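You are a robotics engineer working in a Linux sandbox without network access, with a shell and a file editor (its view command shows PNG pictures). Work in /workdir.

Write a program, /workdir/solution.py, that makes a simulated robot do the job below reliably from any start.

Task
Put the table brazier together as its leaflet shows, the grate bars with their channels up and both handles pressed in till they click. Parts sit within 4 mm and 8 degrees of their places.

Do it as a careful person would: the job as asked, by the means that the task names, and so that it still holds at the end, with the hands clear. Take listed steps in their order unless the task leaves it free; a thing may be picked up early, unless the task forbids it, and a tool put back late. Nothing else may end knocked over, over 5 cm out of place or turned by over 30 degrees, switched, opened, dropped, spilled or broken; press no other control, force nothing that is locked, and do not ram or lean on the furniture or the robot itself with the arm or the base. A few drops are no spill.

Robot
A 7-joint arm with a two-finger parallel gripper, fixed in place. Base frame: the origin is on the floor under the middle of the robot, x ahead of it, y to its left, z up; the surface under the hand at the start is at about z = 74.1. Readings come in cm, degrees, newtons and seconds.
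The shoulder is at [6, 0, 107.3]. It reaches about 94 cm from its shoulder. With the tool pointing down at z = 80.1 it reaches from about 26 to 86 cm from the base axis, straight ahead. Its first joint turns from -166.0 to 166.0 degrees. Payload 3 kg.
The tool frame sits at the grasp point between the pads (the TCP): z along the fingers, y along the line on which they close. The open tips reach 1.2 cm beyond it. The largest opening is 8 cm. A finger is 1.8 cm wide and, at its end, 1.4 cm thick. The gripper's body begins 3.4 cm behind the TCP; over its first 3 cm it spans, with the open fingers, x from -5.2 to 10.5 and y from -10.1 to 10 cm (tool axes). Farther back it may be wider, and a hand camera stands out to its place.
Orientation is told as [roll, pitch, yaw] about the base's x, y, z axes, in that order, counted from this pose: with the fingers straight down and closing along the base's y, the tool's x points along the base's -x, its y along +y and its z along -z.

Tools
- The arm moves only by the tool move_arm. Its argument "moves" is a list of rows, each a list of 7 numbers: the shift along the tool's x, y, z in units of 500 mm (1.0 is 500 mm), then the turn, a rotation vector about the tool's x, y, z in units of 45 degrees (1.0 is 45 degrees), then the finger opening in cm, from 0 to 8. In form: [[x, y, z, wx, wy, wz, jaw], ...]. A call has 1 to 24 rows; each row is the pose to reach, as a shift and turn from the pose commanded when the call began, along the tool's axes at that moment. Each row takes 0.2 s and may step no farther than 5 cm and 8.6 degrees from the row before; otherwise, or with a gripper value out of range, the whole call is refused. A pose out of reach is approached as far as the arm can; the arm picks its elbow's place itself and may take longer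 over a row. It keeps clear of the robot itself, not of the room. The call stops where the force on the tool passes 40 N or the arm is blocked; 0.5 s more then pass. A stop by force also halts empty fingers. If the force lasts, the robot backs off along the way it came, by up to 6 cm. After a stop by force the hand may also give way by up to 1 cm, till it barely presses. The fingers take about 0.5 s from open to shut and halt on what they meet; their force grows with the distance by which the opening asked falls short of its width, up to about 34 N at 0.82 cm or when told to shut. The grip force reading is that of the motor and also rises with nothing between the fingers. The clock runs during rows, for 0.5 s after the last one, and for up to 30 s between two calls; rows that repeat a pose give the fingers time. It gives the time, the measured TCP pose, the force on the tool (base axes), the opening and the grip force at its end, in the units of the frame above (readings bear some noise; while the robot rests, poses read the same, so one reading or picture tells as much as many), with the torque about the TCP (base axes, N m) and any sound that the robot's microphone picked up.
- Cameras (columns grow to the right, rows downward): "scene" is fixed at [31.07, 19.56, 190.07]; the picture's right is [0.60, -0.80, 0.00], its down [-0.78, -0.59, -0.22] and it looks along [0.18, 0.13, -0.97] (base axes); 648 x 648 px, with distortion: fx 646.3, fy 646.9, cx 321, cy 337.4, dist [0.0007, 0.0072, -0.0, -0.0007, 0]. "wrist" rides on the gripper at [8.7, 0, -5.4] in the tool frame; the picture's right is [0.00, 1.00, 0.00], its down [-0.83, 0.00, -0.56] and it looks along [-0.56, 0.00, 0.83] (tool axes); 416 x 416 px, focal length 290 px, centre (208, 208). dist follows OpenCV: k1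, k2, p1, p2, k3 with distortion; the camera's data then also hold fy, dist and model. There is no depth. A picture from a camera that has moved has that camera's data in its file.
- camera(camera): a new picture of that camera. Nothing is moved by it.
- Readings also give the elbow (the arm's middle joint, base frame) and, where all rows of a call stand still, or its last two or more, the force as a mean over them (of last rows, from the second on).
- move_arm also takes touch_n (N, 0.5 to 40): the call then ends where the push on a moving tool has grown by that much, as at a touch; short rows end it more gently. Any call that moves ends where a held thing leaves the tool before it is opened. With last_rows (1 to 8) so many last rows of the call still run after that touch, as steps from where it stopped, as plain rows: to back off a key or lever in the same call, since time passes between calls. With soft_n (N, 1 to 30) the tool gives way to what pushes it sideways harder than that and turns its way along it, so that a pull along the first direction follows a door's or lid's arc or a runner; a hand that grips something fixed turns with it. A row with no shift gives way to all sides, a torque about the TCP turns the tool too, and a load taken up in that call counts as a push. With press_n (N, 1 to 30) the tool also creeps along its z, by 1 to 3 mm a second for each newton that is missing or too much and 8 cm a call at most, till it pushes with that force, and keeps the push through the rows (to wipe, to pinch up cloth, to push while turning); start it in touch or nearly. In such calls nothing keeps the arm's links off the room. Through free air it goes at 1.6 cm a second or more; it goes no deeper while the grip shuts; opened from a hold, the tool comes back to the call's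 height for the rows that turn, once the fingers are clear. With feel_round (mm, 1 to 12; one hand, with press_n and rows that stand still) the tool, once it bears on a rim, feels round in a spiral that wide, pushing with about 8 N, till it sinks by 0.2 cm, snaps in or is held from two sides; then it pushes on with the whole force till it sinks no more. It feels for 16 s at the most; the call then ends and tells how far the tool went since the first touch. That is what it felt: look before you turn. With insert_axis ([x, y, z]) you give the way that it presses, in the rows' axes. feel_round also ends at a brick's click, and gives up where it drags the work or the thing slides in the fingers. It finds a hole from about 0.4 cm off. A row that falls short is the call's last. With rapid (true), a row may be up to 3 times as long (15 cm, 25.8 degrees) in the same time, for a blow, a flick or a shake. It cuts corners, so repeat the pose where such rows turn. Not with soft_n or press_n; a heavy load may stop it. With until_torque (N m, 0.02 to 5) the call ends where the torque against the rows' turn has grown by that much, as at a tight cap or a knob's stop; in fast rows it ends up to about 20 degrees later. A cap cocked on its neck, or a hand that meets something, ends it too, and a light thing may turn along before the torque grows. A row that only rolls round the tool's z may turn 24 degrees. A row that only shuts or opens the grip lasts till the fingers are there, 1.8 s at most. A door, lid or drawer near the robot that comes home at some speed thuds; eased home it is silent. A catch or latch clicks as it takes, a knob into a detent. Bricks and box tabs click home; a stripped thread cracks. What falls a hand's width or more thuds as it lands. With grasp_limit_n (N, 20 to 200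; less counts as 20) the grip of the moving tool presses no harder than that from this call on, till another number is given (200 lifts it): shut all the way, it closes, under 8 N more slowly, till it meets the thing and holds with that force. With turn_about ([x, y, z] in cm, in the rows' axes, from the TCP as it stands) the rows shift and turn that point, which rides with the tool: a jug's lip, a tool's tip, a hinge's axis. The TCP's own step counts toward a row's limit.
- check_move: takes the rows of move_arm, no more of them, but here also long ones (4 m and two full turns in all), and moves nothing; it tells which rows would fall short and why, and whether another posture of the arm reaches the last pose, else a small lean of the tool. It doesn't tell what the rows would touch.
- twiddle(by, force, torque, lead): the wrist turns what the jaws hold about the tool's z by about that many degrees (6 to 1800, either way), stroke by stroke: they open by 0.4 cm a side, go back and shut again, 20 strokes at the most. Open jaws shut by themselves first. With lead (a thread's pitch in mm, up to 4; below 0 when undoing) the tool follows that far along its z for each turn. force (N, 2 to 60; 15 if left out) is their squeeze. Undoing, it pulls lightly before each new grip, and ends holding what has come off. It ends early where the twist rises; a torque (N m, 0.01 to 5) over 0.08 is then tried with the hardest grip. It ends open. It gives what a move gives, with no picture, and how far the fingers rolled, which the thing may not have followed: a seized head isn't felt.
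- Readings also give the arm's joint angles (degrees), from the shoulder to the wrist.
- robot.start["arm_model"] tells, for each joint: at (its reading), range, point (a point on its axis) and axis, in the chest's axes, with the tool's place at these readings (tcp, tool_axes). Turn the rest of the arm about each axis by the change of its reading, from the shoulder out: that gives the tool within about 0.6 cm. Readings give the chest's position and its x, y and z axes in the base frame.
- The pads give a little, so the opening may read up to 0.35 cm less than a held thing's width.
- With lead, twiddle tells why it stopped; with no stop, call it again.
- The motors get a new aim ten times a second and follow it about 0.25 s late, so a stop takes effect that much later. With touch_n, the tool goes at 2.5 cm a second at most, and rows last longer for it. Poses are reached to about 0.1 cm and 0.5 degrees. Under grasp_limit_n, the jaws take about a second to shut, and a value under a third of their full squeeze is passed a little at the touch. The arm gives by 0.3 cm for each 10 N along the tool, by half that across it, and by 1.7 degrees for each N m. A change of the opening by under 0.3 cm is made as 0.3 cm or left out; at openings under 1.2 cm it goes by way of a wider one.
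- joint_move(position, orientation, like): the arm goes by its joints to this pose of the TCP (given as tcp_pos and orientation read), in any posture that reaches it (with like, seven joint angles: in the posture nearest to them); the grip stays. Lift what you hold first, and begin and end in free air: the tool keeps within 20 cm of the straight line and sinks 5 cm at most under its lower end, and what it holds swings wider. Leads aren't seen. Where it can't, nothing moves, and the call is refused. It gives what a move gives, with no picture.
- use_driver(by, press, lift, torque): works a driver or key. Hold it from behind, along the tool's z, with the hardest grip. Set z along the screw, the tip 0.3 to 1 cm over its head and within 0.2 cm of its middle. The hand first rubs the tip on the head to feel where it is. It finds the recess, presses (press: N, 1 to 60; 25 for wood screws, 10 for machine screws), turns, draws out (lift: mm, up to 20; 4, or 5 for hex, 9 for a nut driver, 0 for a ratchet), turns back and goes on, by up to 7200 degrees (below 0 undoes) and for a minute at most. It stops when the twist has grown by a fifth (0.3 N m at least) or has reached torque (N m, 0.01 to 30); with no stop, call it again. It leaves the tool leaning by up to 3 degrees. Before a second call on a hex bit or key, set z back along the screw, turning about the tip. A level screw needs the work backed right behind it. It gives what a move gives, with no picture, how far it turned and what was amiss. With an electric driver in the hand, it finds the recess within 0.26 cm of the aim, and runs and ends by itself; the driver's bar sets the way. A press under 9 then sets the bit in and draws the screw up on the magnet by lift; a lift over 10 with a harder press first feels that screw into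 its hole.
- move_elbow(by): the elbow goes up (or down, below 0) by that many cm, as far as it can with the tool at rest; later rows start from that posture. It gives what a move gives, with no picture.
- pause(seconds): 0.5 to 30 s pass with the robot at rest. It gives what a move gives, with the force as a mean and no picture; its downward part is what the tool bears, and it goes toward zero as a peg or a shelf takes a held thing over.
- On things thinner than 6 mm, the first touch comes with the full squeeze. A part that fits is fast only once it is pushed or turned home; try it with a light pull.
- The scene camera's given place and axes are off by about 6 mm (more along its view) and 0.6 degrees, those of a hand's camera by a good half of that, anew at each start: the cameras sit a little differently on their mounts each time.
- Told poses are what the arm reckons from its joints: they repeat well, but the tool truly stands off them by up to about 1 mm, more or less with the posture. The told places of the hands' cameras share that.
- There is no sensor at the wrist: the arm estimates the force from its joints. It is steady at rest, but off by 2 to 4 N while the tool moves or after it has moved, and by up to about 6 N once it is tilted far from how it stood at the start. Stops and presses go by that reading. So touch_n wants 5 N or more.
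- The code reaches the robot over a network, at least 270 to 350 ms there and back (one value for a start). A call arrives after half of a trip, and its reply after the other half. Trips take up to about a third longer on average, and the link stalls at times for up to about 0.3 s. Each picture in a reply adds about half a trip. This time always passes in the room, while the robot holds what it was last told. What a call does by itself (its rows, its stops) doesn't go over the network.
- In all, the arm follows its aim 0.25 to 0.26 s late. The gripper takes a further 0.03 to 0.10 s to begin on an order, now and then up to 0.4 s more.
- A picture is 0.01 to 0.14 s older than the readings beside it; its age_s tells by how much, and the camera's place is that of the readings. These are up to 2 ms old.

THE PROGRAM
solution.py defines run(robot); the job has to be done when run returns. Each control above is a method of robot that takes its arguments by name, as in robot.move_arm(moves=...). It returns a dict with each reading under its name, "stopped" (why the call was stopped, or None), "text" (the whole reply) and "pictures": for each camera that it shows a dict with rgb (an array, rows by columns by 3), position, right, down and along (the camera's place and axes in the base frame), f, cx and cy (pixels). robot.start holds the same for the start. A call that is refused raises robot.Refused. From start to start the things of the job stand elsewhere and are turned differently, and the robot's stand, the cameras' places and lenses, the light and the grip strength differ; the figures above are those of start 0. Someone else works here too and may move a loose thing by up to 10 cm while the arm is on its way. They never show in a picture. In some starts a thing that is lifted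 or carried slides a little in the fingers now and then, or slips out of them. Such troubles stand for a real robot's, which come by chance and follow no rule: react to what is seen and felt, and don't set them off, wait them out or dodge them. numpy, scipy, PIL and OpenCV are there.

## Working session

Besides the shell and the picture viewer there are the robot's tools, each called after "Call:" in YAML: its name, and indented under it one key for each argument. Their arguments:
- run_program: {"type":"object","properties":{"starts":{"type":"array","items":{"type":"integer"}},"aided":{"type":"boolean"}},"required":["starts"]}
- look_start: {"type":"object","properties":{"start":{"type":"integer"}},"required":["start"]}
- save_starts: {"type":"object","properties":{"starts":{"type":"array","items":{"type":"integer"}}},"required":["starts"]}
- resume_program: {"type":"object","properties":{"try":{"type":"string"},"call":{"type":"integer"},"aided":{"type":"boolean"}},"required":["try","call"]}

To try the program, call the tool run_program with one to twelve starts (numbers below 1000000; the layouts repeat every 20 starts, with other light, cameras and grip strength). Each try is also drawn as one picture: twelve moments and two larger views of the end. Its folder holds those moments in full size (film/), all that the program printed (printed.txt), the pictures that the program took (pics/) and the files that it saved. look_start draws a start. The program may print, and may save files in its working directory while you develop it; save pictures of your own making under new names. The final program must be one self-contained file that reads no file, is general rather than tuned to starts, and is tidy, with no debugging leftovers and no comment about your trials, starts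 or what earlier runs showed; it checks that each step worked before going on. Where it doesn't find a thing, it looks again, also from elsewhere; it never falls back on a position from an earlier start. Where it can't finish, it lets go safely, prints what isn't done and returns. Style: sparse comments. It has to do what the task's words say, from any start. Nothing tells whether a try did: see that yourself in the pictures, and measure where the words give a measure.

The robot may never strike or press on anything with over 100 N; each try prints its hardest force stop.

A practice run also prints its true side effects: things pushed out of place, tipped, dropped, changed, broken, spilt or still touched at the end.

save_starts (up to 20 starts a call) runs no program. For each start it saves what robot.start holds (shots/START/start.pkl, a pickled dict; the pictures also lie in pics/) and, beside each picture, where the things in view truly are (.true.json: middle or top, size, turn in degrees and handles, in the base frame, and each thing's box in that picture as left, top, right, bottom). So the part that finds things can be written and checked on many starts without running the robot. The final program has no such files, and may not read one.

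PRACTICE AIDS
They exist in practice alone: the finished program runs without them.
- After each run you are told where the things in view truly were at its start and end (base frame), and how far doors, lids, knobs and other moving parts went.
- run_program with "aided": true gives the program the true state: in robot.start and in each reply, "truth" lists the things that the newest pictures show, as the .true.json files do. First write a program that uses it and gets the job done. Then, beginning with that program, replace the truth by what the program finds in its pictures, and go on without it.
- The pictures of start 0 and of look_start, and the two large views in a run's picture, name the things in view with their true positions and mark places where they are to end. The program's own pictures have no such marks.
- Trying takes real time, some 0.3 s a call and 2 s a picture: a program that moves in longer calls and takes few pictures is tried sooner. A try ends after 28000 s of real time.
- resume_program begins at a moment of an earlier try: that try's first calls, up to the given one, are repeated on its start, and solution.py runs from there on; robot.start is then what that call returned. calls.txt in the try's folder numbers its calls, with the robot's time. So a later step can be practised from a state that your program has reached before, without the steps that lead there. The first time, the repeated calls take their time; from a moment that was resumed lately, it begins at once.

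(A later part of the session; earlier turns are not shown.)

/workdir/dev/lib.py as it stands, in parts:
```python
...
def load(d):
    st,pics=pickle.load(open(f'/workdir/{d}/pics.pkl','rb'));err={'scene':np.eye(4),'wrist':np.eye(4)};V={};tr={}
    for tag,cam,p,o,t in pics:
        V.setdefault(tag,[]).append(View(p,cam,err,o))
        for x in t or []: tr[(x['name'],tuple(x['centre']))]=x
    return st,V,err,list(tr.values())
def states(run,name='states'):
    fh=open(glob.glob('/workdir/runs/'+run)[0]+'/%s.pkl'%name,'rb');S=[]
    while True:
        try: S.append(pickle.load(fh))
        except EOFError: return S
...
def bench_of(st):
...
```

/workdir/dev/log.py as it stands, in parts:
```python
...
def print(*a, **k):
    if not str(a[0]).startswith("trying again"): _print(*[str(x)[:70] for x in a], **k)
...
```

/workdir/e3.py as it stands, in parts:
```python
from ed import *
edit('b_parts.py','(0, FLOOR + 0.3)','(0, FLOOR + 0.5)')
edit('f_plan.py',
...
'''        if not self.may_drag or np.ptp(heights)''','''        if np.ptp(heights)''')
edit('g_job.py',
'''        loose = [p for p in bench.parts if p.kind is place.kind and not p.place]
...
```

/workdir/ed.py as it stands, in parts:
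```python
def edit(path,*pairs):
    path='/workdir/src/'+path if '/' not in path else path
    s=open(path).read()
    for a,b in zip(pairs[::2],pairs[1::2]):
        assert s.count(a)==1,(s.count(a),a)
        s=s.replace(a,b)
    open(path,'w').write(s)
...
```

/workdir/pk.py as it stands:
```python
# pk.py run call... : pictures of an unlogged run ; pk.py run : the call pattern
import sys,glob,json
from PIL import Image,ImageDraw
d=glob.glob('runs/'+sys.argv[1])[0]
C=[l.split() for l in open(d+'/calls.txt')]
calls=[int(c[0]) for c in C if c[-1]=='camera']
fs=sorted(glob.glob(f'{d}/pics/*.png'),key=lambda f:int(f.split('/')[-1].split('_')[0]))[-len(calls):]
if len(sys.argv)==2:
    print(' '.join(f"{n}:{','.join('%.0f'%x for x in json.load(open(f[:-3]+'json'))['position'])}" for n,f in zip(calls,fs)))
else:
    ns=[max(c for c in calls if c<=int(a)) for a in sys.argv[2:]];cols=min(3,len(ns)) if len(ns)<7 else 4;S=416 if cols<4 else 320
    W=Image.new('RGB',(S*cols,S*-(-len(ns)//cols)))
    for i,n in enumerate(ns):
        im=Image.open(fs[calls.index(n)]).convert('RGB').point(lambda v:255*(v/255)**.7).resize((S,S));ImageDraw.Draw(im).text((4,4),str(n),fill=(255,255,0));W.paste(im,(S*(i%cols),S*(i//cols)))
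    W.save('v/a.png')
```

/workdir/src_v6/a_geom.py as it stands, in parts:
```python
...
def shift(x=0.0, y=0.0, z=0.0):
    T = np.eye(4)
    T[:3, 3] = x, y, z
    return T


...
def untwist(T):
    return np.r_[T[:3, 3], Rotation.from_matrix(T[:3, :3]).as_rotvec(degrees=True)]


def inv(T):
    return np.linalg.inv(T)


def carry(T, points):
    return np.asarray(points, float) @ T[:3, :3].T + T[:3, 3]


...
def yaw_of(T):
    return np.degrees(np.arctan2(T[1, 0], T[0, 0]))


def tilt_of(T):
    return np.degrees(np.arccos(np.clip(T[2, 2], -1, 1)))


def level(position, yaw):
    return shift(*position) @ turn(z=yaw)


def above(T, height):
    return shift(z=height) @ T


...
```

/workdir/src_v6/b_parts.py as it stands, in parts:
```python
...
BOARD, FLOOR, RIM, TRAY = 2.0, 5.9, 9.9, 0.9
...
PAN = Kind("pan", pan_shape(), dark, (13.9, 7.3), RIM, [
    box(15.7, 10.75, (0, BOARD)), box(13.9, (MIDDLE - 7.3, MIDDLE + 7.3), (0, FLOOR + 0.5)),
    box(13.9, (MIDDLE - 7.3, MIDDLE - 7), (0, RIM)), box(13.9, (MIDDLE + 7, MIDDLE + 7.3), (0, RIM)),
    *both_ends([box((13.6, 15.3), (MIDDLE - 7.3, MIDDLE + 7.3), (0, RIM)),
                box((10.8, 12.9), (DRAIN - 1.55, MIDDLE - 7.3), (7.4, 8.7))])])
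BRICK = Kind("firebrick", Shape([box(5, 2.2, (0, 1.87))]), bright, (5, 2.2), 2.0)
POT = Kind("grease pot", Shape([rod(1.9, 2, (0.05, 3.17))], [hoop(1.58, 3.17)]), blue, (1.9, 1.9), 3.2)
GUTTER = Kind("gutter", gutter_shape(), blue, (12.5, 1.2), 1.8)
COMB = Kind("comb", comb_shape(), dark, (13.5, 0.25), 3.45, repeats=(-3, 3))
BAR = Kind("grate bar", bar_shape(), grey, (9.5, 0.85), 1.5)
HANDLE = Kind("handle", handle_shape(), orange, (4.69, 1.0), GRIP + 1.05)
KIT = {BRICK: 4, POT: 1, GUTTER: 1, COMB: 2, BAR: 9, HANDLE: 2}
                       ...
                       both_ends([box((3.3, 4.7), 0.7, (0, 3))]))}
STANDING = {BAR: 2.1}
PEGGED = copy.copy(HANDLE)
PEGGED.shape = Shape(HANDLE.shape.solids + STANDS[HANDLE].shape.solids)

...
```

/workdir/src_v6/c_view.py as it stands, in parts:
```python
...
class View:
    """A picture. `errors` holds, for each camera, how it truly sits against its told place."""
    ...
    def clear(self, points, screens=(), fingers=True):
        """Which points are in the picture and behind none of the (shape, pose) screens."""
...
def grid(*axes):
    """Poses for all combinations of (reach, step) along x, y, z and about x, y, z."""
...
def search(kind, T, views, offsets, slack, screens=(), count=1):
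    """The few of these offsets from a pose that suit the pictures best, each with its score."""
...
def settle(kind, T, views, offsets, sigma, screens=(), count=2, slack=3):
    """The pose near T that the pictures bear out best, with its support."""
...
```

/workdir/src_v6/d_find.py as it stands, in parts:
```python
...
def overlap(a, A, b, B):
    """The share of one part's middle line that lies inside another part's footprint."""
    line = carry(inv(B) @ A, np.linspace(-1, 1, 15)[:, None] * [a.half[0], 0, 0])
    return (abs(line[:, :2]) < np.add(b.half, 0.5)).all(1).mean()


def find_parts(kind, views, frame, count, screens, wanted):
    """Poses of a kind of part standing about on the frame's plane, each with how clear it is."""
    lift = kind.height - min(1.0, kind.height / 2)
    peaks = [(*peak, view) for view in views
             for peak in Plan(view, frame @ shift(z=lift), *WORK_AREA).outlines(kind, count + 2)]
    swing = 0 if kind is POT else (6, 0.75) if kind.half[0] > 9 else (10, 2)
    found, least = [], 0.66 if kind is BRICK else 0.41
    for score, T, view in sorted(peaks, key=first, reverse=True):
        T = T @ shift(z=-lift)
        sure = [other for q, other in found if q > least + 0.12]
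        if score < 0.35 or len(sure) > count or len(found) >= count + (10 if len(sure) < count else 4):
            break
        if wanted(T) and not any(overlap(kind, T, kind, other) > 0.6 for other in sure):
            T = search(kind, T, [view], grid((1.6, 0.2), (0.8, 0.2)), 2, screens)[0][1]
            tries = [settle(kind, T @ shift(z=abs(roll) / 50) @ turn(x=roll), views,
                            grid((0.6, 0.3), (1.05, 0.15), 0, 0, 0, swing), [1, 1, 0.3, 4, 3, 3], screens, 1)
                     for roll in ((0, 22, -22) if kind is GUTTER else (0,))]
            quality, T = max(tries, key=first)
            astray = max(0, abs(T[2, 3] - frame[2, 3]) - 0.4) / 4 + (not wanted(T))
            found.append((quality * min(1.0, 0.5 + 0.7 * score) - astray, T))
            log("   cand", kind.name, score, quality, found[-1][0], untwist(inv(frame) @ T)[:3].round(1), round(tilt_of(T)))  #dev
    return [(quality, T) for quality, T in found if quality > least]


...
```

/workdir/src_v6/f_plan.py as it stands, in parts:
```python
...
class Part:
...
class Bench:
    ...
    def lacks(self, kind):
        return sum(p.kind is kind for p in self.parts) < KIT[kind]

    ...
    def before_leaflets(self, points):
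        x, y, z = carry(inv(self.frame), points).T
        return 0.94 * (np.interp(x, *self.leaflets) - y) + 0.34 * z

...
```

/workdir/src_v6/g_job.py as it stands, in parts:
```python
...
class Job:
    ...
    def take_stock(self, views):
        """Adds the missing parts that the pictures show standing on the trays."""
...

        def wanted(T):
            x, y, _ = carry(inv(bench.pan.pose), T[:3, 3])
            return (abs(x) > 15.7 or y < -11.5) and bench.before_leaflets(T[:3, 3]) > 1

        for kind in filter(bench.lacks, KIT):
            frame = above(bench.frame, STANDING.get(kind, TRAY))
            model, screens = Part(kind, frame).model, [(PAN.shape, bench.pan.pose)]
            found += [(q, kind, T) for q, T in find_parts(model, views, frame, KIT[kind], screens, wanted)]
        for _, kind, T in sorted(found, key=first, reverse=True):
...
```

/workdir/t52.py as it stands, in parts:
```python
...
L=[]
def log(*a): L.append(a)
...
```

```bash
cd /workdir && cat o_before.txt | sed 's/_start/:/; s/0\././g' | cut -c1-170
```

```text
023:61 11  ick 4 .79/.63(4) pot 1 .73/.31(4) ter 1 .67/.25(4) omb 2 .64/.36(4) bar 9 .58/.34(4) dle 2 .61/.29(4)  pitch 3.31..3.41 34
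023:63 11  ick 4 .84/.64(4) pot 1 .77/.34(4) ter 1 .73/.34(4) omb 2 .69/.31(6) bar 9 .64/.34(4) dle 2 .64/.38(4)  pitch 3.39..3.46 37
023:66 11  ick 4 .81/.60(4) pot 1 .76/.33(4) ter 1 .69/.30(4) omb 2 .67/.38(7) bar 9 .58/.34(4) dle 2 .61/.26(4)  pitch 3.33..3.42 39
023:69 11  ick 4 .78/.78(4) pot 1 .75/.32(4) ter 1 .69/.23(4) omb 2 .64/.51(6) bar 9 .59/.34(4) dle 2 .61/.34(4)  pitch 3.33..3.53 38
023:71 11  ick 4 .80/.63(4) pot 1 .79/.35(4) ter 1 .72/.34(4) omb 2 .74/.41(4) bar 9 .65/.44(4) dle 2 .66/.36(4)  pitch 3.33..3.36 38
023:72 11  ick 4 .80/.53(4) pot 1 .69/.27(4) ter 1 .60/.25(4) omb 2 .58/.24(4) bar 9 .49/.50(10) dle 2 .60/.21(4)  pitch 3.36..3.43 40
023:74 11  ick 4 .83/.58(4) pot 1 .76/.31(4) ter 1 .68/.36(4) omb 2 .65/.31(4) bar 9 .51/.39(10) dle 2 .65/.31(4)  pitch 3.36..3.47 40
023:75 11  ick 4 .82/.66(4) pot 1 .74/.29(4) ter 1 .68/.26(4) omb 2 .63/.22(4) bar 9 .51/.46(10) dle 2 .67/.28(4)  pitch 3.31..3.44 40
026:10 11  ick 4 .74/.77(10) pot 1 .70/.27(4) ter 1 .63/.26(4) omb 2 .58/.28(4) bar 9 .52/.52(10) dle 2 .60/.20(4)  pitch 3.32..3.67 35
026:2 11  ick 4 .83/.58(4) pot 1 .77/.34(4) ter 1 .71/.32(4) omb 2 .72/.35(4) bar 9 .64/.33(4) dle 2 .67/.33(4)  pitch 3.34..3.41 32
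026:21 11  ick 4 .84/.64(4) pot 1 .78/.36(4) ter 1 .73/.31(4) omb 2 .71/.35(4) bar 9 .59/.36(4) dle 2 .66/.26(4)  pitch 3.33..3.42 32
026:25 11  ick 4 .75/.75(10) pot 1 .63/.30(4) ter 1 .63/.34(4) omb 2 .61/.26(4) bar 9 .53/.52(10) dle 2 .58/.23(4)  pitch 3.31..3.53 34
026:34 11  ick 4 .86/.66(4) pot 1 .79/.35(4) ter 1 .72/.39(4) omb 2 .70/.33(4) bar 9 .47/.44(10) dle 2 .69/.28(4)  pitch 2.94..3.39 34
026:36 11  ick 4 .81/.61(4) pot 1 .71/.30(4) ter 1 .65/.29(4) omb 2 .59/.32(8) bar 9 .59/.33(4) dle 2 .63/.22(4)  pitch 3.37..3.42 34
026:6 11  ick 4 .77/.77(10) pot 1 .70/.29(4) ter 1 .64/.29(4) omb 2 .60/.30(4) bar 9 .51/.49(10) dle 2 .54/.21(4)  pitch 3.35..3.41 39
026:7 11  ick 4 .78/.57(4) pot 1 .72/.28(4) ter 1 .67/.25(4) omb 2 .63/.34(4) bar 9 .56/.30(4) dle 2 .60/.25(4)  pitch 3.37..3.43 34
036:80 11  ick 4 .80/.67(4) pot 1 .77/.34(4) ter 1 .71/.35(4) omb 2 .70/.00(4) bar 9 .64/.27(4) dle 2 .61/.24(4)  pitch 3.29..3.37 38
036:82 11  ick 4 .75/.77(10) pot 1 .66/.31(4) ter 1 .63/.30(4) omb 2 .61/.28(4) bar 9 .55/.30(4) dle 2 .59/.26(4)  pitch 3.37..3.42 39
036:84 11  ick 4 .74/.76(10) pot 1 .68/.27(4) ter 1 .61/.26(4) omb 2 .60/.24(4) bar 9 .51/.52(10) dle 2 .59/.27(4)  pitch 3.33..3.49 41
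036:85 11  ick 4 .74/.73(10) pot 1 .63/.28(4) ter 1 .62/.26(4) omb 2 .59/.23(4) bar 9 .55/.34(4) dle 2 .58/.22(4)  pitch 3.28..3.40 39
036:87 11  ick 4 .78/.78(10) pot 1 .74/.28(4) ter 1 .68/.24(4) omb 2 .65/.34(4) bar 9 .58/.28(4) dle 2 .62/.27(4)  pitch 3.35..3.59 38
036:88 11  ick 4 .86/.61(4) pot 1 .76/.32(4) ter 1 .71/.31(4) omb 2 .71/.40(4) bar 9 .63/.31(4) dle 2 .65/.31(4)  pitch 3.32..3.35 37
036:90 11  ick 4 .78/.61(4) pot 1 .75/.29(4) ter 1 .66/.31(4) omb 2 .61/.31(4) bar 9 .57/.43(4) dle 2 .62/.26(4)  pitch 3.34..3.45 37
036:93 11  ick 4 .85/.59(4) pot 1 .79/.33(4) ter 1 .74/.32(4) omb 2 .66/.50(7) bar 9 .66/.26(4) dle 2 .65/.28(4)  pitch 3.34..3.40 39
037:81 11  ick 4 .83/.64(4) pot 1 .75/.35(4) ter 1 .71/.31(4) omb 2 .66/.39(6) bar 9 .61/.35(4) dle 2 .64/.34(4)  pitch 3.32..3.41 39
037:83 11  ick 4 .79/.64(4) pot 1 .73/.29(4) ter 1 .68/.30(4) omb 2 .63/.29(6) bar 9 .59/.31(4) dle 2 .60/.22(4)  pitch 3.39..3.41 39
037:86 11  ick 4 .85/.57(4) pot 1 .78/.33(4) ter 1 .72/.33(4) omb 2 .71/.33(4) bar 9 .53/.46(10) dle 2 .62/.26(4)  pitch 3.38..3.44 40
037:89 11  ick 4 .76/.76(10) pot 1 .72/.30(4) ter 1 .70/.26(4) omb 2 .64/.53(5) bar 9 .60/.36(4) dle 2 .55/.32(4)  pitch 3.35..3.53 38
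037:94 11  ick 4 .80/.54(4) pot 1 .67/.30(4) ter 1 .64/.35(4) omb 2 .61/.35(4) bar 8! .54/.39(11) dle 2 .64/.24(4)  pitch 3.3..3.43 38
037:95 11  ick 4 .83/.68(4) pot 1 .80/.31(4) ter 1 .73/.28(4) omb 2 .69/.41(4) bar 9 .55/.32(4) dle 2 .69/.31(4)  pitch 3.38..3.49 34
037:97 11  ick 4 .80/.55(4) pot 1 .75/.31(4) ter 1 .72/.31(4) omb 2 .69/.29(4) bar 9 .62/.32(4) dle 2 .63/.29(4)  pitch 3.36..3.43 36
037:98 11  ick 4 .80/.51(4) pot 1 .69/.30(4) ter 1 .64/.27(4) omb 2 .62/.31(4) bar 9 .56/.34(4) dle 2 .57/.28(4)  pitch 3.35..3.43 36
039:42 11  ick 4 .84/.58(4) pot 1 .75/.32(4) ter 1 .71/.34(4) omb 2 .68/.30(5) bar 9 .62/.32(4) dle 2 .64/.33(4)  pitch 3.37..3.40 38
039:45 11  ick 4 .81/.65(4) pot 1 .78/.34(4) ter 1 .72/.31(4) omb 2 .70/.32(4) bar 9 .64/.35(4) dle 2 .66/.27(4)  pitch 3.31..3.36 37
039:47 11  ick 4 .87/.62(4) pot 1 .79/.32(4) ter 1 .73/.31(4) omb 2 .74/.47(4) bar 9 .66/.49(4) dle 2 .67/.31(4)  pitch 3.38..3.53 33
039:49 11  ick 4 .81/.69(4) pot 1 .79/.33(4) ter 1 .72/.29(4) omb 2 .73/.37(4) bar 9 .66/.35(4) dle 2 .63/.36(4)  pitch 3.34..3.43 35
039:54 11  ick 4 .82/.62(4) pot 1 .74/.30(4) ter 1 .69/.36(4) omb 2 .66/.31(4) bar 9 .58/.36(4) dle 2 .63/.32(4)  pitch 3.38..3.43 34
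039:56 11  ick 4 .81/.61(4) pot 1 .71/.31(4) ter 1 .66/.30(4) omb 2 .62/.36(6) bar 9 .61/.35(4) dle 2 .63/.29(4)  pitch 3.38..3.45 36
043:100 11  ick 4 .80/.64(4) pot 1 .78/.34(4) ter 1 .72/.37(4) omb 2 .68/.27(4) bar 9 .64/.34(4) dle 2 .67/.22(4)  pitch 3.31..3.39 35
043:101 11  ick 4 .79/.57(4) pot 1 .71/.31(4) ter 1 .66/.31(4) omb 2 .61/.31(6) bar 9 .56/.33(4) dle 2 .62/.22(4)  pitch 3.3..3.38 37
043:104 11  ick 4 .73/.73(10) pot 1 .69/.27(4) ter 1 .64/.26(4) omb 2 .62/.24(4) bar 9 .53/.28(4) dle 2 .60/.28(4)  pitch 3.35..3.44 33
043:105 11  ick 4 .80/.66(4) pot 1 .76/.33(4) ter 1 .70/.31(4) omb 2 .67/.35(4) bar 9 .60/.45(4) dle 2 .66/.30(4)  pitch 3.32..3.37 33
047:108 11  ick 4 .83/.56(4) pot 1 .71/.29(4) ter 1 .67/.30(4) omb 2 .65/.35(4) bar 9 .57/.31(4) dle 2 .61/.30(4)  pitch 3.23..3.44 33
047:109 11  ick 4 .82/.68(4) pot 1 .79/.31(4) ter 1 .74/.27(4) omb 2 .58/.39(5) bar 9 .64/.35(4) dle 2 .66/.35(4)  pitch 3.36..3.49 33
047:110 11  ick 4 .82/.63(4) pot 1 .75/.36(4) ter 1 .73/.32(4) omb 2 .42/.36(10) bar 9 .66/.39(4) dle 2 .65/.38(4)  pitch 3.33..3.39 37
047:111 11  ick 4 .79/.66(4) pot 1 .78/.34(4) ter 1 .73/.39(4) omb 2 .72/.38(4) bar 9 .65/.32(4) dle 2 .66/.34(4)  pitch 3.33..3.41 34
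047:112 11  ick 4 .85/.65(4) pot 1 .77/.35(4) ter 1 .71/.32(4) omb 2 .70/.29(4) bar 9 .63/.48(4) dle 2 .70/.39(4)  pitch 3.38..3.42 36
047:113 11  ick 4 .82/.57(4) pot 1 .77/.31(4) ter 1 .70/.37(4) omb 2 .64/.34(7) bar 9 .61/.33(4) dle 2 .63/.26(4)  pitch 3.35..3.39 38
047:114 11  ick 4 .78/.78(10) pot 1 .64/.28(4) ter 1 .61/.32(4) omb 2 .60/.32(4) bar 9 .49/.51(10) dle 2 .59/.23(4)  pitch 3.3..3.48 37
047:115 11  ick 4 .68/.65(10) pot 1 .78/.30(4) ter 1 .70/.27(4) omb 2 .65/.35(4) bar 7! .61/.58(12) dle 2 .68/.30(4) FALSE pitch 3.38..3.41 37
```

```bash
cd /workdir && grep "cand comb\|stock comb" runs/047_start110/log.txt | sed 's/  */ /g' | head -16; grep "refit comb" runs/047_start110/log.txt | sed 's/  */ /g' | head; grep "cand grate" runs/037_start94/log.txt | sed 's/  */ /g' | head -19;  python3 pk.py 047_start110 5 17 29
```

```text
 cand comb 0.74 0.73 0.73 [ -0.8 -17.7 -0. ] 0
 cand comb 0.72 0.41 0.36 [ -2.3 -23. -0.6] 4
 cand comb 0.71 0.28 -0.72 [-15.6 -5.4 -0.1] 3
 cand comb 0.67 0.36 -0.65 [ 2. -10.5 -0.3] 11
 cand comb 0.66 0.37 0.35 [ -0.8 -12.9 0. ] 1
 cand comb 0.66 0.34 0.33 [ -1.3 -13.3 -0.1] 5
 cand comb 0.63 0.4 0.31 [ -0. -23. -0.7] 4
 cand comb 0.6 0.33 0.3 [20.8 -9.3 -0.1] 4
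 cand comb 0.56 0.36 0.32 [ -0.7 -12. -0.1] 2
 cand comb 0.55 0.47 0.42 [ 5.3 -14.1 0. ] 1
 cand comb 0.54 0.37 0.32 [-50.8 -9.4 -0.3] 1
 cand comb 0.54 0.24 0.21 [24.8 0.4 0. ] 4
stock comb 0.73 [ -0.84 -17.7 0.9 ] 0.5
stock comb 0.42 [ 5.29 -14.08 0.94] 0.82
 cand comb 0.72 0.74 0.74 [ -0.2 -18.5 -0. ] 0
 cand comb 0.71 0.74 0.74 [ -1.2 -22.1 -0. ] 0
 #190 refit comb moved [-0.02 0.02 0.01 0.92 -0.02 0.03] support 0.73 err [ 0. -0.02 0.01] tilt 0.47 0
 #192 refit comb moved [-0. -0. 0.02 0.21 0.08 0.01] support 0.58 err [ 0. -0.03 0.03] tilt 0.69 0
 #208 refit comb moved [-0.06 0.02 0.02 -0.09 -0.01 0.02] support 0.85 err [0.03 0.01 0.03] tilt 0.08 0
 #210 refit comb moved [-0.01 0.02 0.01 0.67 -0.02 -0. ] support 0.7 err [-0.01 0.04 0.02] tilt 0.38 0
 #212 refit comb moved [-0.01 -0. 0.01 -0.02 0.06 0.03] support 0.65 err [-0.02 0.04 0.03] tilt 0.37 0
 #228 refit comb moved [ 0. -0. 0.01 0.03 -0.05 -0.07] support 0.8 err [0.04 0.01 0.02] tilt 0.06 0
 cand grate bar 0.83 0.56 0.56 [-32.2 -3.4 -0. ] 1
 cand grate bar 0.83 0.59 0.59 [-33.6 -17. 0.1] 0
 cand grate bar 0.82 0.6 0.6 [-33.9 -20.4 0.1] 1
 cand grate bar 0.82 0.61 0.61 [-34.2 -23.7 0.1] 1
 cand grate bar 0.81 0.59 0.59 [-32.6 -6.8 0. ] 0
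 cand grate bar 0.8 0.58 0.58 [-33.2 -13.6 0.1] 1
 cand grate bar 0.77 0.56 0.56 [-32.9 -10.2 0. ] 0
 cand grate bar 0.77 0.54 0.54 [-31.9 -0.1 0.1] 0
 cand grate bar 0.69 0.54 0.53 [-31.9 -0.1 0.1] 1
 cand grate bar 0.67 0.3 0.23 [ 1.6 -23.9 -0.6] 12
 cand grate bar 0.64 0.48 0.45 [-30.5 -0.3 0.1] 1
 cand grate bar 0.63 0.35 0.33 [ -4. -25.8 0.1] 10
 cand grate bar 0.56 0.31 0.23 [ -4.2 -23.9 -0.6] 4
 cand grate bar 0.56 0.43 0.39 [-25.3 2.8 -0.2] 5
 cand grate bar 0.54 0.37 0.33 [ 2.3 -25.6 -0.2] 2
 cand grate bar 0.52 0.43 0.37 [-25.8 2.8 -0.1] 4
 cand grate bar 0.52 0.31 0.19 [ 2.3 -24. -0.7] 11
 cand grate bar 0.5 0.27 0.23 [ 4.7 -23.3 0.2] 11
 cand grate bar 0.49 0.42 0.35 [-42.1 -12.7 -0.1] 2
```

View /workdir/v/a.png

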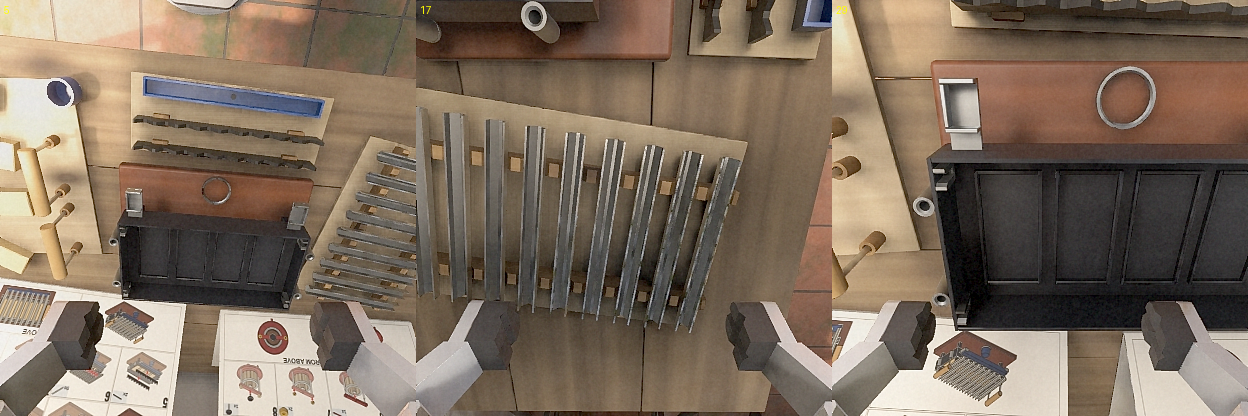

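```bash
cd /workdir && cat ed.py | head -30 && python3 - <<'E'
from ed import *
edit('d_find.py',
'''    found, least = [], 0.66 if kind is BRICK else 0.41
    for score, T, view in sorted(peaks, key=first, reverse=True):
        T = T @ shift(z=-lift)
        sure = [other for q, other in found if q > least + 0.12]
        if score < 0.35 or len(sure) > count or len(found) >= count + (10 if len(sure) < count else 4):
            break
        if wanted(T) and not any(overlap(kind, T, kind, other) > 0.6 for other in sure):
''','''    found, least = [], 0.66 if kind is BRICK else 0.41

    def sure():
        return [T for quality, T in found if quality > least + 0.12]

    def fresh(T):
        return wanted(T) and not any(overlap(kind, T, kind, other) > 0.6 for other in sure())

    for score, T, view in sorted(peaks, key=first, reverse=True):
        T = T @ shift(z=-lift)
        if score < 0.35 or len(sure()) > count or len(found) >= count + (10 if len(sure()) < count else 4):
            break
        if fresh(T):
''',
'''    return [(quality, T) for quality, T in found if quality > least]
''','''    beside = [level(T[:3, 3], yaw_of(T)) @ shift(y=y) for T in sure() for y in NEIGHBOURS.get(kind, ())]
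    for T in filter(fresh, beside):
        quality, T = settle(kind, T, views, grid(0, (0.3, 0.15)), [0.1, 0.1, 0.03, 0.5, 0.3, 0.3], screens, 1)
        found.append((quality - 0.04, T))
        log("   beside", kind.name, 0, quality, found[-1][0], untwist(inv(frame) @ T)[:3].round(1), round(tilt_of(T)))  #dev
    return [(quality, T) for quality, T in found if quality > least]
''')
edit('b_parts.py','''STANDING = {BAR: 2.1}
''','''STANDING = {BAR: 2.1}
NEIGHBOURS = {BAR: (-3.38, 3.38), COMB: (-3.7, 3.7)}
''')
edit('g_job.py','''        def wanted(T):
            x, y, _ = carry(inv(bench.pan.pose), T[:3, 3])
            return (abs(x) > 15.7 or y < -11.5) and bench.before_leaflets(T[:3, 3]) > 1

        for kind in filter(bench.lacks, KIT):
            frame = above(bench.frame, STANDING.get(kind, TRAY))
            model, screens = Part(kind, frame).model, [(PAN.shape, bench.pan.pose)]
''','''        def on_bench(T):
            x, y, _ = carry(inv(bench.pan.pose), T[:3, 3])
            return (abs(x) > 15.7 or y < -11.5) and bench.before_leaflets(T[:3, 3]) > 1

        def off_rack(T):
            bars = [carry(inv(S), T[:3, 3])[:2] for _, kind, S in found if kind is BAR]
            return on_bench(T) and sum((abs(offset) < [12, 8]).all() for offset in bars) < 2

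        # The bars come before the bricks, since the gaps in their rack have much the same outline.
        for kind in filter(bench.lacks, reversed(KIT)):
            frame, wanted = above(bench.frame, STANDING.get(kind, TRAY)), off_rack if kind is BRICK else on_bench
            model, screens = Part(kind, frame).model, [(PAN.shape, bench.pan.pose)]
''')
E
cat > t53.py <<'E'
# every survey of the logged runs, replayed
__name__='x';exec(open('t52.py').read())
D=[d for g in sys.argv[3:] for d in sorted(glob.glob('runs/'+g)) if os.path.exists(d+'/states.pkl')]
for d in D[int(sys.argv[1])::int(sys.argv[2])]:
    S=states(d[5:]);lines=open(d+'/log.txt').read().split('\n')
    calls=[int(l.split()[0]) for l in open(d+'/calls.txt') if l.rstrip().endswith('camera')]
    fs=sorted(glob.glob(f'{d}/pics/*.png'),key=lambda f:int(f.split('/')[-1].split('_')[0]))[-len(calls):]
    for i,l in enumerate(lines):
        if l.startswith('NOTE survey'):
            n=int(re.search(r'mv#(\d+)',lines[i+1] if 'mv#' in lines[i+1] else lines[i+2]).group(1))
            st=[s for s in S if s['n']<n][-1];err=dict(st['errors']);V=[]
            for c,f in [(c,f) for c,f in zip(calls,fs) if c>n][:11]:
                p=json.load(open(f[:-3]+'json'));p['rgb']=np.array(Image.open(f).convert('RGB'));V.append(View(p,'wrist',err,7.99))
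            j=Job.__new__(Job);b=j.bench=bench_of(st);b.stands=[];b.parts=[p for p in b.parts if p.place or p.stray]
            if not (b.lacks(BAR)): continue
            b.parts+=[Part(k,shift(900+i*50)) for k in (POT,GUTTER,HANDLE) for i in range(2)]
            need={k:KIT[k]-sum(p.kind is k for p in b.parts) for k in KIT};L.clear();j.take_stock(V);line=''
            for k in (BRICK,COMB,BAR):
                if need[k]<=0: continue
                acc=[a[2] for a in L if a[0]=='stock' and a[1]==k.name]
                line+=' %s %d/%d %.2f'%(k.name[-3:],len(acc),need[k],min(acc+[1]))+' ['+' '.join('%.2f%s'%(a[4],'*' if a[4] in acc else '') for a in L if 'beside' in a[0] and a[1]==k.name)+']'
            print(d[5:],n,line,flush=True)
E
export OMP_NUM_THREADS=1; time (timeout 560 python3 t53.py 0 2 '047*' '043*' '039*' '037*' > o1.txt &  timeout 560 python3 t53.py 1 2 '047*' '043*' '039*' '037*' > o2.txt; wait); sort o1.txt o2.txt |  sed 's/_start/:/; s/0\././g'
```

```text
def edit(path,*pairs):
    path='/workdir/src/'+path if '/' not in path else path
    s=open(path).read()
    for a,b in zip(pairs[::2],pairs[1::2]):
        assert s.count(a)==1,(s.count(a),a)
        s=s.replace(a,b)
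    open(path,'w').write(s)
def block(path,start,end,new):
    path='/workdir/src/'+path if '/' not in path else path
    s=open(path).read();i=s.index(start);j=s.index(end,i+1) if end else len(s)
    open(path,'w').write(s[:i]+new+s[j:])
037:81 201  omb 2/2 .73 [.03 .06] bar 9/9 .60 [.18 .11]
037:83 104  ick 1/1 .80 [] omb 2/2 .64 [.20 .28] bar 9/9 .59 [.11 .08]
037:83 131  ick 1/1 .79 [] omb 2/2 .63 [.20 .28] bar 9/9 .60 [.13 .09]
037:83 263  omb 1/1 .67 [.06 .04] bar 9/9 .60 [.12 .09]
037:86 166  omb 2/2 .72 [.00 .04] bar 9/9 .55 [.18 .13]
037:86 398  bar 2/2 .64 [.13 .11]
037:86 446  bar 1/1 .64 [.11 .16]
037:89 223  omb 2/2 .54 [.02 .02] bar 9/9 .60 [.15 .23]
037:89 33  ick 4/4 .74 [] omb 2/2 .63 [.01] bar 9/9 .60 [.14 .23]
037:94 205  omb 1/1 .63 [.09 .06] bar 9/9 .53 [.18 .53*]
037:94 33  ick 4/4 .78 [] omb 2/2 .62 [.23 .27] bar 9/9 .53 [.20 .53*]
037:95 185  omb 2/2 .72 [.02 .01] bar 9/9 .64 [.12 .64*]
037:97 164  omb 2/2 .72 [.02 -.00] bar 9/9 .63 [.11 .06]
037:98 217  omb 1/1 .62 [.04 .10] bar 9/9 .55 [.13 .08]
037:98 37  ick 4/4 .80 [] omb 2/2 .63 [.23 .22] bar 9/9 .56 [.15 .08]
039:42 122  omb 2/2 .68 [.25 .19] bar 9/9 .61 [.13 .06]
039:42 195  omb 2/2 .71 [-.01 .03] bar 9/9 .62 [.15 .06]
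039:45 165  omb 2/2 .74 [-.00 .02] bar 9/9 .65 [.17 .18]
039:47 164  omb 2/2 .76 [.02 .01] bar 9/9 .64 [.16 .24]
039:49 170  omb 2/2 .57 [.01 .03] bar 9/9 .66 [.17 .26]
039:49 237  omb 1/1 .57 [.22 .22] bar 9/9 .66 [.17 .25]
039:56 178  omb 2/2 .65 [-.01 .02] bar 9/9 .60 [.17 .11]
043:100 167  omb 2/2 .72 [.01 .04] bar 9/9 .65 [.12 .11]
043:101 165  omb 2/2 .65 [.01 -.01] bar 9/9 .56 [.15 .07]
043:101 399  bar 1/1 .55 [.06 .09]
043:101 430  bar 1/1 .56 [.06 .10]
043:104 192  omb 1/1 .64 [.09 .07] bar 9/9 .53 [.49 .49 .15 .21]
043:105 164  omb 2/2 .70 [.03 .01] bar 9/9 .56 [.18 .18]
047:108 186  omb 1/1 .64 [.08 .01] bar 9/9 .58 [.15 .12]
047:108 398  bar 1/1 .56 [.05 .09]
047:109 167  omb 2/2 .75 [.02 .00] bar 9/9 .65 [.17 .27]
047:110 166  omb 2/2 .74 [.11 .01] bar 9/9 .65 [.18 .21]
047:111 187  omb 1/1 .73 [.11 .06] bar 9/9 .66 [.10 .11]
047:112 172  omb 2/2 .73 [.06 .04] bar 9/9 .64 [.15 .13]
047:113 175  omb 2/2 .70 [.04 .01] bar 9/9 .61 [.11 .08]
047:114 191  omb 1/1 .56 [.05 .02] bar 9/9 .49 [.16 .47]
047:114 404  bar 1/1 .49 []
047:115 231  omb 2/2 .71 [.01 .03] bar 9/9 .60 [.14 .60*]
047:115 34  ick 4/4 .75 [] omb 2/2 .64 [.31] bar 9/9 .61 [.14 .61*]
047:115 467  bar 1/1 .69 [.17 .14]
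047:115 97  ick 3/3 .73 [] omb 2/2 .64 [.31] bar 9/9 .61 [.15 .61*]
real	7m45.903s
user	13m33.741s
sys	0m2.061s
```

```bash
cd /workdir && export OMP_NUM_THREADS=1; G="047_start11[0145] 047_start109 037_start9[45] 026_start34 036_start8[04] 039_start49 023_start7[25] 043_start105"; set -f; (python3 t52.py 0 2 $G > o1.txt &  python3 t52.py 1 2 $G > o2.txt; wait); sort o1.txt o2.txt |  sed 's/_start/:/; s/0\././g'| cut -c1-170
```

```text
023:72 11  ick 4 .80/.39(4) pot 1 .69/.27(4) ter 1 .60/.25(4) omb 2 .58/.24(4) bar 9 .49/.50(10) dle 2 .60/.21(4)  pitch 3.36..3.43 39
023:75 11  ick 4 .82/.43(4) pot 1 .74/.29(4) ter 1 .68/.26(4) omb 2 .63/.22(4) bar 9 .56/.51(11) dle 2 .67/.28(4)  pitch 3.37..3.44 38
026:34 11  ick 4 .86/.53(4) pot 1 .79/.35(4) ter 1 .72/.39(4) omb 2 .70/.33(4) bar 9 .59/.47(11) dle 2 .69/.28(4)  pitch 3.36..3.39 38
036:80 11  ick 4 .80/.49(4) pot 1 .77/.34(4) ter 1 .71/.35(4) omb 2 .70/.00(4) bar 9 .64/.27(4) dle 2 .61/.24(4)  pitch 3.29..3.37 34
036:84 11  ick 4 .74/.76(10) pot 1 .68/.27(4) ter 1 .61/.26(4) omb 2 .60/.24(4) bar 9 .51/.52(10) dle 2 .59/.27(4)  pitch 3.33..3.49 39
037:94 11  ick 4 .80/.43(4) pot 1 .67/.30(4) ter 1 .64/.35(4) omb 2 .61/.35(4) bar 9 .51/.39(11) dle 2 .64/.24(4)  pitch 3.3..3.43 39
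037:95 11  ick 4 .83/.47(4) pot 1 .80/.31(4) ter 1 .73/.28(4) omb 2 .69/.41(4) bar 9 .55/.32(4) dle 2 .69/.31(4)  pitch 3.38..3.49 33
039:49 11  ick 4 .81/.37(4) pot 1 .79/.33(4) ter 1 .72/.29(4) omb 2 .73/.37(4) bar 9 .66/.35(4) dle 2 .63/.36(4)  pitch 3.34..3.43 34
043:105 11  ick 4 .80/.45(4) pot 1 .76/.33(4) ter 1 .70/.31(4) omb 2 .67/.35(4) bar 9 .60/.45(4) dle 2 .66/.30(4)  pitch 3.32..3.37 34
047:109 11  ick 4 .82/.32(4) pot 1 .79/.31(4) ter 1 .74/.27(4) omb 2 .58/.39(5) bar 9 .64/.35(4) dle 2 .66/.35(4)  pitch 3.36..3.49 36
047:110 11  ick 4 .82/.52(4) pot 1 .75/.36(4) ter 1 .73/.32(4) omb 2 .68/.42(11) bar 9 .66/.39(4) dle 2 .65/.38(4)  pitch 3.33..3.39 39
047:111 11  ick 4 .79/.46(4) pot 1 .78/.34(4) ter 1 .73/.39(4) omb 2 .72/.38(4) bar 9 .65/.32(4) dle 2 .66/.34(4)  pitch 3.33..3.41 36
047:114 11  ick 4 .78/.78(10) pot 1 .64/.28(4) ter 1 .61/.32(4) omb 2 .60/.32(4) bar 9 .49/.51(10) dle 2 .59/.23(4)  pitch 3.3..3.48 39
047:115 11  ick 4 .72/.69(10) pot 1 .78/.30(4) ter 1 .70/.27(4) omb 2 .65/.35(4) bar 9 .58/.43(11) dle 2 .68/.30(4)  pitch 3.38..3.45 38
```

```bash
cd /workdir && grep -l "passed 40\|40 N" runs/047*/log.txt; for d in runs/047*; do awk '/===== /{n++} n==2' $d/log.txt | grep -A4 "^seated" | grep "mv#" | sed 's/ q \[.*el [0-9]*//; s/  */ /g; s/\[ /[/g' | cut -c1-200 | sed "s/^/${d: -3}/"; done
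```

```text
runs/047_start110/log.txt
runs/047_start111/log.txt
runs/047_start115/log.txt
108 mv#68 t147.7 n1 [69.11 15.38 82.62] [-4.1 0.1 5.2] miss [-0. 0. 0. 0. 0. -0.] F [0.8 1.5 0.2] M [-0.21 0.02 0.21] jaw 0.0 4.36 44.2 
108 mv#69 t148.9 n2 [69.11 15.38 82.62] [-4.1 0.1 5.2] miss [-0. 0. 0. 0. 0. -0.] F [0.5 1.1 1.6] M [-0.18 -0.11 0.05] jaw 4.65 4.69 0.1 
108 mv#70 t151.1 n7 [69.1 15.42 85.15] [-4.1 0.1 5.2] miss [0.01 0.04 -0.03 0. 0. 0. ] F [-0.2 1.5 0.9] M [-0.34 -0.23 -0.09] jaw 4.65 4.69 0.1 
108 mv#71 t152.8 n4 [69.1 15.39 86.69] [-4.1 0.1 5.2] miss [0.01 -0.01 -0.05 0. 0. 0. ] F [-0.9 0.7 -0.6] M [-0.11 -0.03 -0.15] jaw 4.65 4.69 0.0 
109 mv#68 t141.6 n1 [67.26 -15.04 82.81] [-4.1 0.4 -6.7] miss [0.01 0.01 0.01 0. 0.1 -0.01] F [-3.1 1. -1.7] M [-0.17 -0.45 0.2 ] jaw 0.0 4.38 41.9 
109 mv#69 t142.7 n2 [67.26 -15.05 82.81] [-4.1 0.4 -6.7] miss [0. -0.01 0.01 0. 0.05 -0. ] F [-2.5 1.1 -0.7] M [-0.13 -0.41 0.22] jaw 4.65 4.65 0.1 
109 mv#70 t144.9 n7 [67.19 -15.08 85.33] [-4.1 0.4 -6.7] miss [0.07 -0.04 -0.01 -0. 0.02 -0. ] F [0.5 1.5 -0.1] M [-0.32 -0.13 -0.02] jaw 4.65 4.65 0.1 
109 mv#71 t146.5 n4 [67.19 -15.04 86.85] [-4.1 0.4 -6.7] miss [0.04 0.02 -0.03 -0. 0.01 -0. ] F [0.5 -0.1 -1.3] M [-0.36 -0.1 -0.02] jaw 4.65 4.65 0.1 
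110 mv#68 t153.0 n1 [65.33 -9.02 81.69] [-4.1 -0.2 -5.6] miss [0.01 -0.02 0.02 -0. -0. -0. ] F [-1. -0.3 1. ] M [0.1 -0.06 0.17] jaw 0.0 4.39 32.1 
110 mv#69 t154.2 n2 [65.34 -9.02 81.69] [-4.1 -0.2 -5.6] miss [-0.01 -0.01 0.01 -0. -0. -0. ] F [-0.5 0.6 1.8] M [0.05 0.07 0.09] jaw 4.65 4.68 0.1 
110 mv#70 t156.5 n7 [65.3 -8.94 84.19] [-4.1 -0.2 -5.6] miss [0.04 0.07 -0. 0. 0. -0. ] F [-1.1 0.5 -1. ] M [0.07 -0.07 -0.06] jaw 4.65 4.68 0.1 
110 mv#71 t158.2 n4 [65.31 -8.99 85.67] [-4.1 -0.2 -5.6] miss [0.01 -0.01 0.02 0. 0. -0. ] F [1.1 -1.4 0.4] M [0.26 0.1 -0.1 ] jaw 4.65 4.68 0.1 
111 mv#69 t147.2 n1 [69.44 3.75 81.62] [-4.1 0.3 -0.3] miss [0. 0.01 -0. -0. -0.1 0.01] F [0.6 0.2 0.2] M [0.1 0.11 0.14] jaw 0.0 4.38 38.9 
111 mv#70 t148.4 n2 [69.52 3.79 81.54] [-4.3 0.3 -0.4] miss [-0.08 0.05 0.08 0.2 -0.04 0.1 ] F [-0.3 1.5 2.4] M [0.02 0.07 0.05] jaw 4.65 5.0 0.0 stopped in row 2: the force on the tool passed its limit 
111 mv#71 t149.7 n2 [69.5 3.79 81.55] [-4.2 0.3 -0.4] miss [0.02 -0. -0.01 -0.1 -0. 0. ] F [-0.3 1.6 0.8] M [0.03 0.06 0.02] jaw 4.65 4.62 0.0 {'stops so far': '1, the hardest at 40 N'}
111 mv#72 t151.9 n7 [69.47 3.76 84.11] [-4.2 0.3 -0.4] miss [0.04 -0.03 -0.06 -0.05 0. -0. ] F [-0.3 0.7 -1.5] M [0.01 0.05 -0.05] jaw 4.65 4.62 0.0 {'stops so far': '1, the hardest at 40 N'}
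112 mv#68 t149.9 n1 [61.34 19.54 81.62] [-7.8 -0.2 4.5] miss [0. 0. 0.02 -0. -0. -0. ] F [1.6 1.6 -2.3] M [-0.23 0.2 -0.03] jaw 0.0 4.4 28.7 
112 mv#69 t151.8 n2 [61.35 19.54 81.64] [-7.8 -0.2 4.5] miss [-0.01 -0. -0.01 -0. -0. -0. ] F [1.9 1.3 -0.4] M [-0.22 0.19 -0.04] jaw 4.65 4.59 0.2 
112 mv#70 t154.1 n7 [61.32 19.57 84.13] [-7.8 -0.2 4.5] miss [0.02 0.03 0. 0. 0. 0. ] F [-0.4 2.4 0.4] M [-0.28 -0.01 -0.06] jaw 4.65 4.59 0.1 
112 mv#71 t155.7 n4 [61.33 19.58 85.63] [-7.8 -0.2 4.5] miss [0. 0.03 -0. -0. 0. 0. ] F [-0.6 2. -0.3] M [-0.28 0.03 -0.04] jaw 4.65 4.59 0.0 
113 mv#68 t148.7 n1 [67.41 -5.35 82.19] [-4.2 -0.4 -0.5] miss [-0. -0. -0.01 0. 0. 0. ] F [0.3 -1.2 -1.3] M [0.07 -0.04 -0.04] jaw 0.0 4.37 29.0 
113 mv#69 t149.9 n2 [67.4 -5.36 82.19] [-4.2 -0.4 -0.5] miss [0.01 -0.01 -0. 0. 0. 0. ] F [-0.2 0.6 -0.3] M [-0.14 -0.07 -0.01] jaw 4.65 4.67 0.1 
113 mv#70 t152.2 n7 [67.38 -5.37 84.61] [-4.2 -0.4 -0.5] miss [0.03 -0.01 0.08 0. 0. -0. ] F [-0.4 0.7 -0.6] M [0.02 -0.09 -0.04] jaw 4.65 4.67 0.0 
113 mv#71 t153.8 n4 [67.38 -5.35 86.12] [-4.2 -0.4 -0.5] miss [0.01 0.01 0.03 0. 0. -0. ] F [0. 0.9 -2.1] M [-0.08 -0.06 -0.07] jaw 4.65 4.67 0.1 
114 mv#68 t153.1 n1 [75.14 16.84 81.26] [-3.9 0.1 4.2] miss [0. -0.01 0.03 -0.1 -0. -0. ] F [0.4 -1.9 0.2] M [0.39 -0.01 0.18] jaw 0.0 4.38 25.1 
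114 mv#69 t154.4 n2 [75.13 16.82 81.26] [-3.9 0.1 4.2] miss [0.01 -0.02 0.02 -0.05 0. 0. ] F [0.5 -1.2 1.3] M [0.32 0.02 -0.01] jaw 4.65 4.68 0.1 
114 mv#70 t156.7 n7 [75.14 16.84 83.74] [-3.9 0.1 4.2] miss [-0.01 0.01 0.03 -0.03 0. 0. ] F [0.7 -1.2 0.1] M [0.26 0.05 -0.09] jaw 4.65 4.68 0.1 
114 mv#71 t158.5 n4 [75.15 16.83 85.29] [-4. 0. 4.2] miss [-0.01 -0.01 -0.04 0.09 -0.1 0.01] F [0.3 -1.9 0.3] M [0.38 -0.06 -0.11] jaw 4.65 4.68 0.1 
115 mv#132 t367.8 n1 [65.09 -5.76 82.66] [-4. 0.2 -2.4] miss [0.01 -0. -0.02 0. -0.1 0.01] F [-0.9 2.3 -2.3] M [-0.17 0.33 0.22] jaw 0.0 4.37 29.3 
115 mv#133 t368.9 n2 [65.04 -5.67 82.61] [-4.2 0.1 -2.5] miss [0.06 0.09 0.03 0.2 -0.14 0.11] F [-1.7 3.8 0.4] M [0.13 0.04 0.01] jaw 4.65 4.98 0.0 stopped in row 2: the force on the tool passed its limi
115 mv#134 t370.7 n2 [65.04 -5.69 82.62] [-4.2 0.2 -2.5] miss [-0. -0.02 -0.01 -0. 0.1 -0.01] F [-0.6 0.7 0.4] M [0.15 0.05 0.01] jaw 4.65 4.67 0.1 {'stops so far': '1, the hardest at 40 N'}
115 mv#135 t373.0 n7 [65.14 -5.65 85.21] [-4.2 0.1 -2.5] miss [-0.1 0.03 -0.1 0. -0.05 0. ] F [-0.8 0. 0. ] M [0.2 0.03 -0.08] jaw 4.65 4.67 0.1 {'stops so far': '1, the hardest at 40 N'}
```

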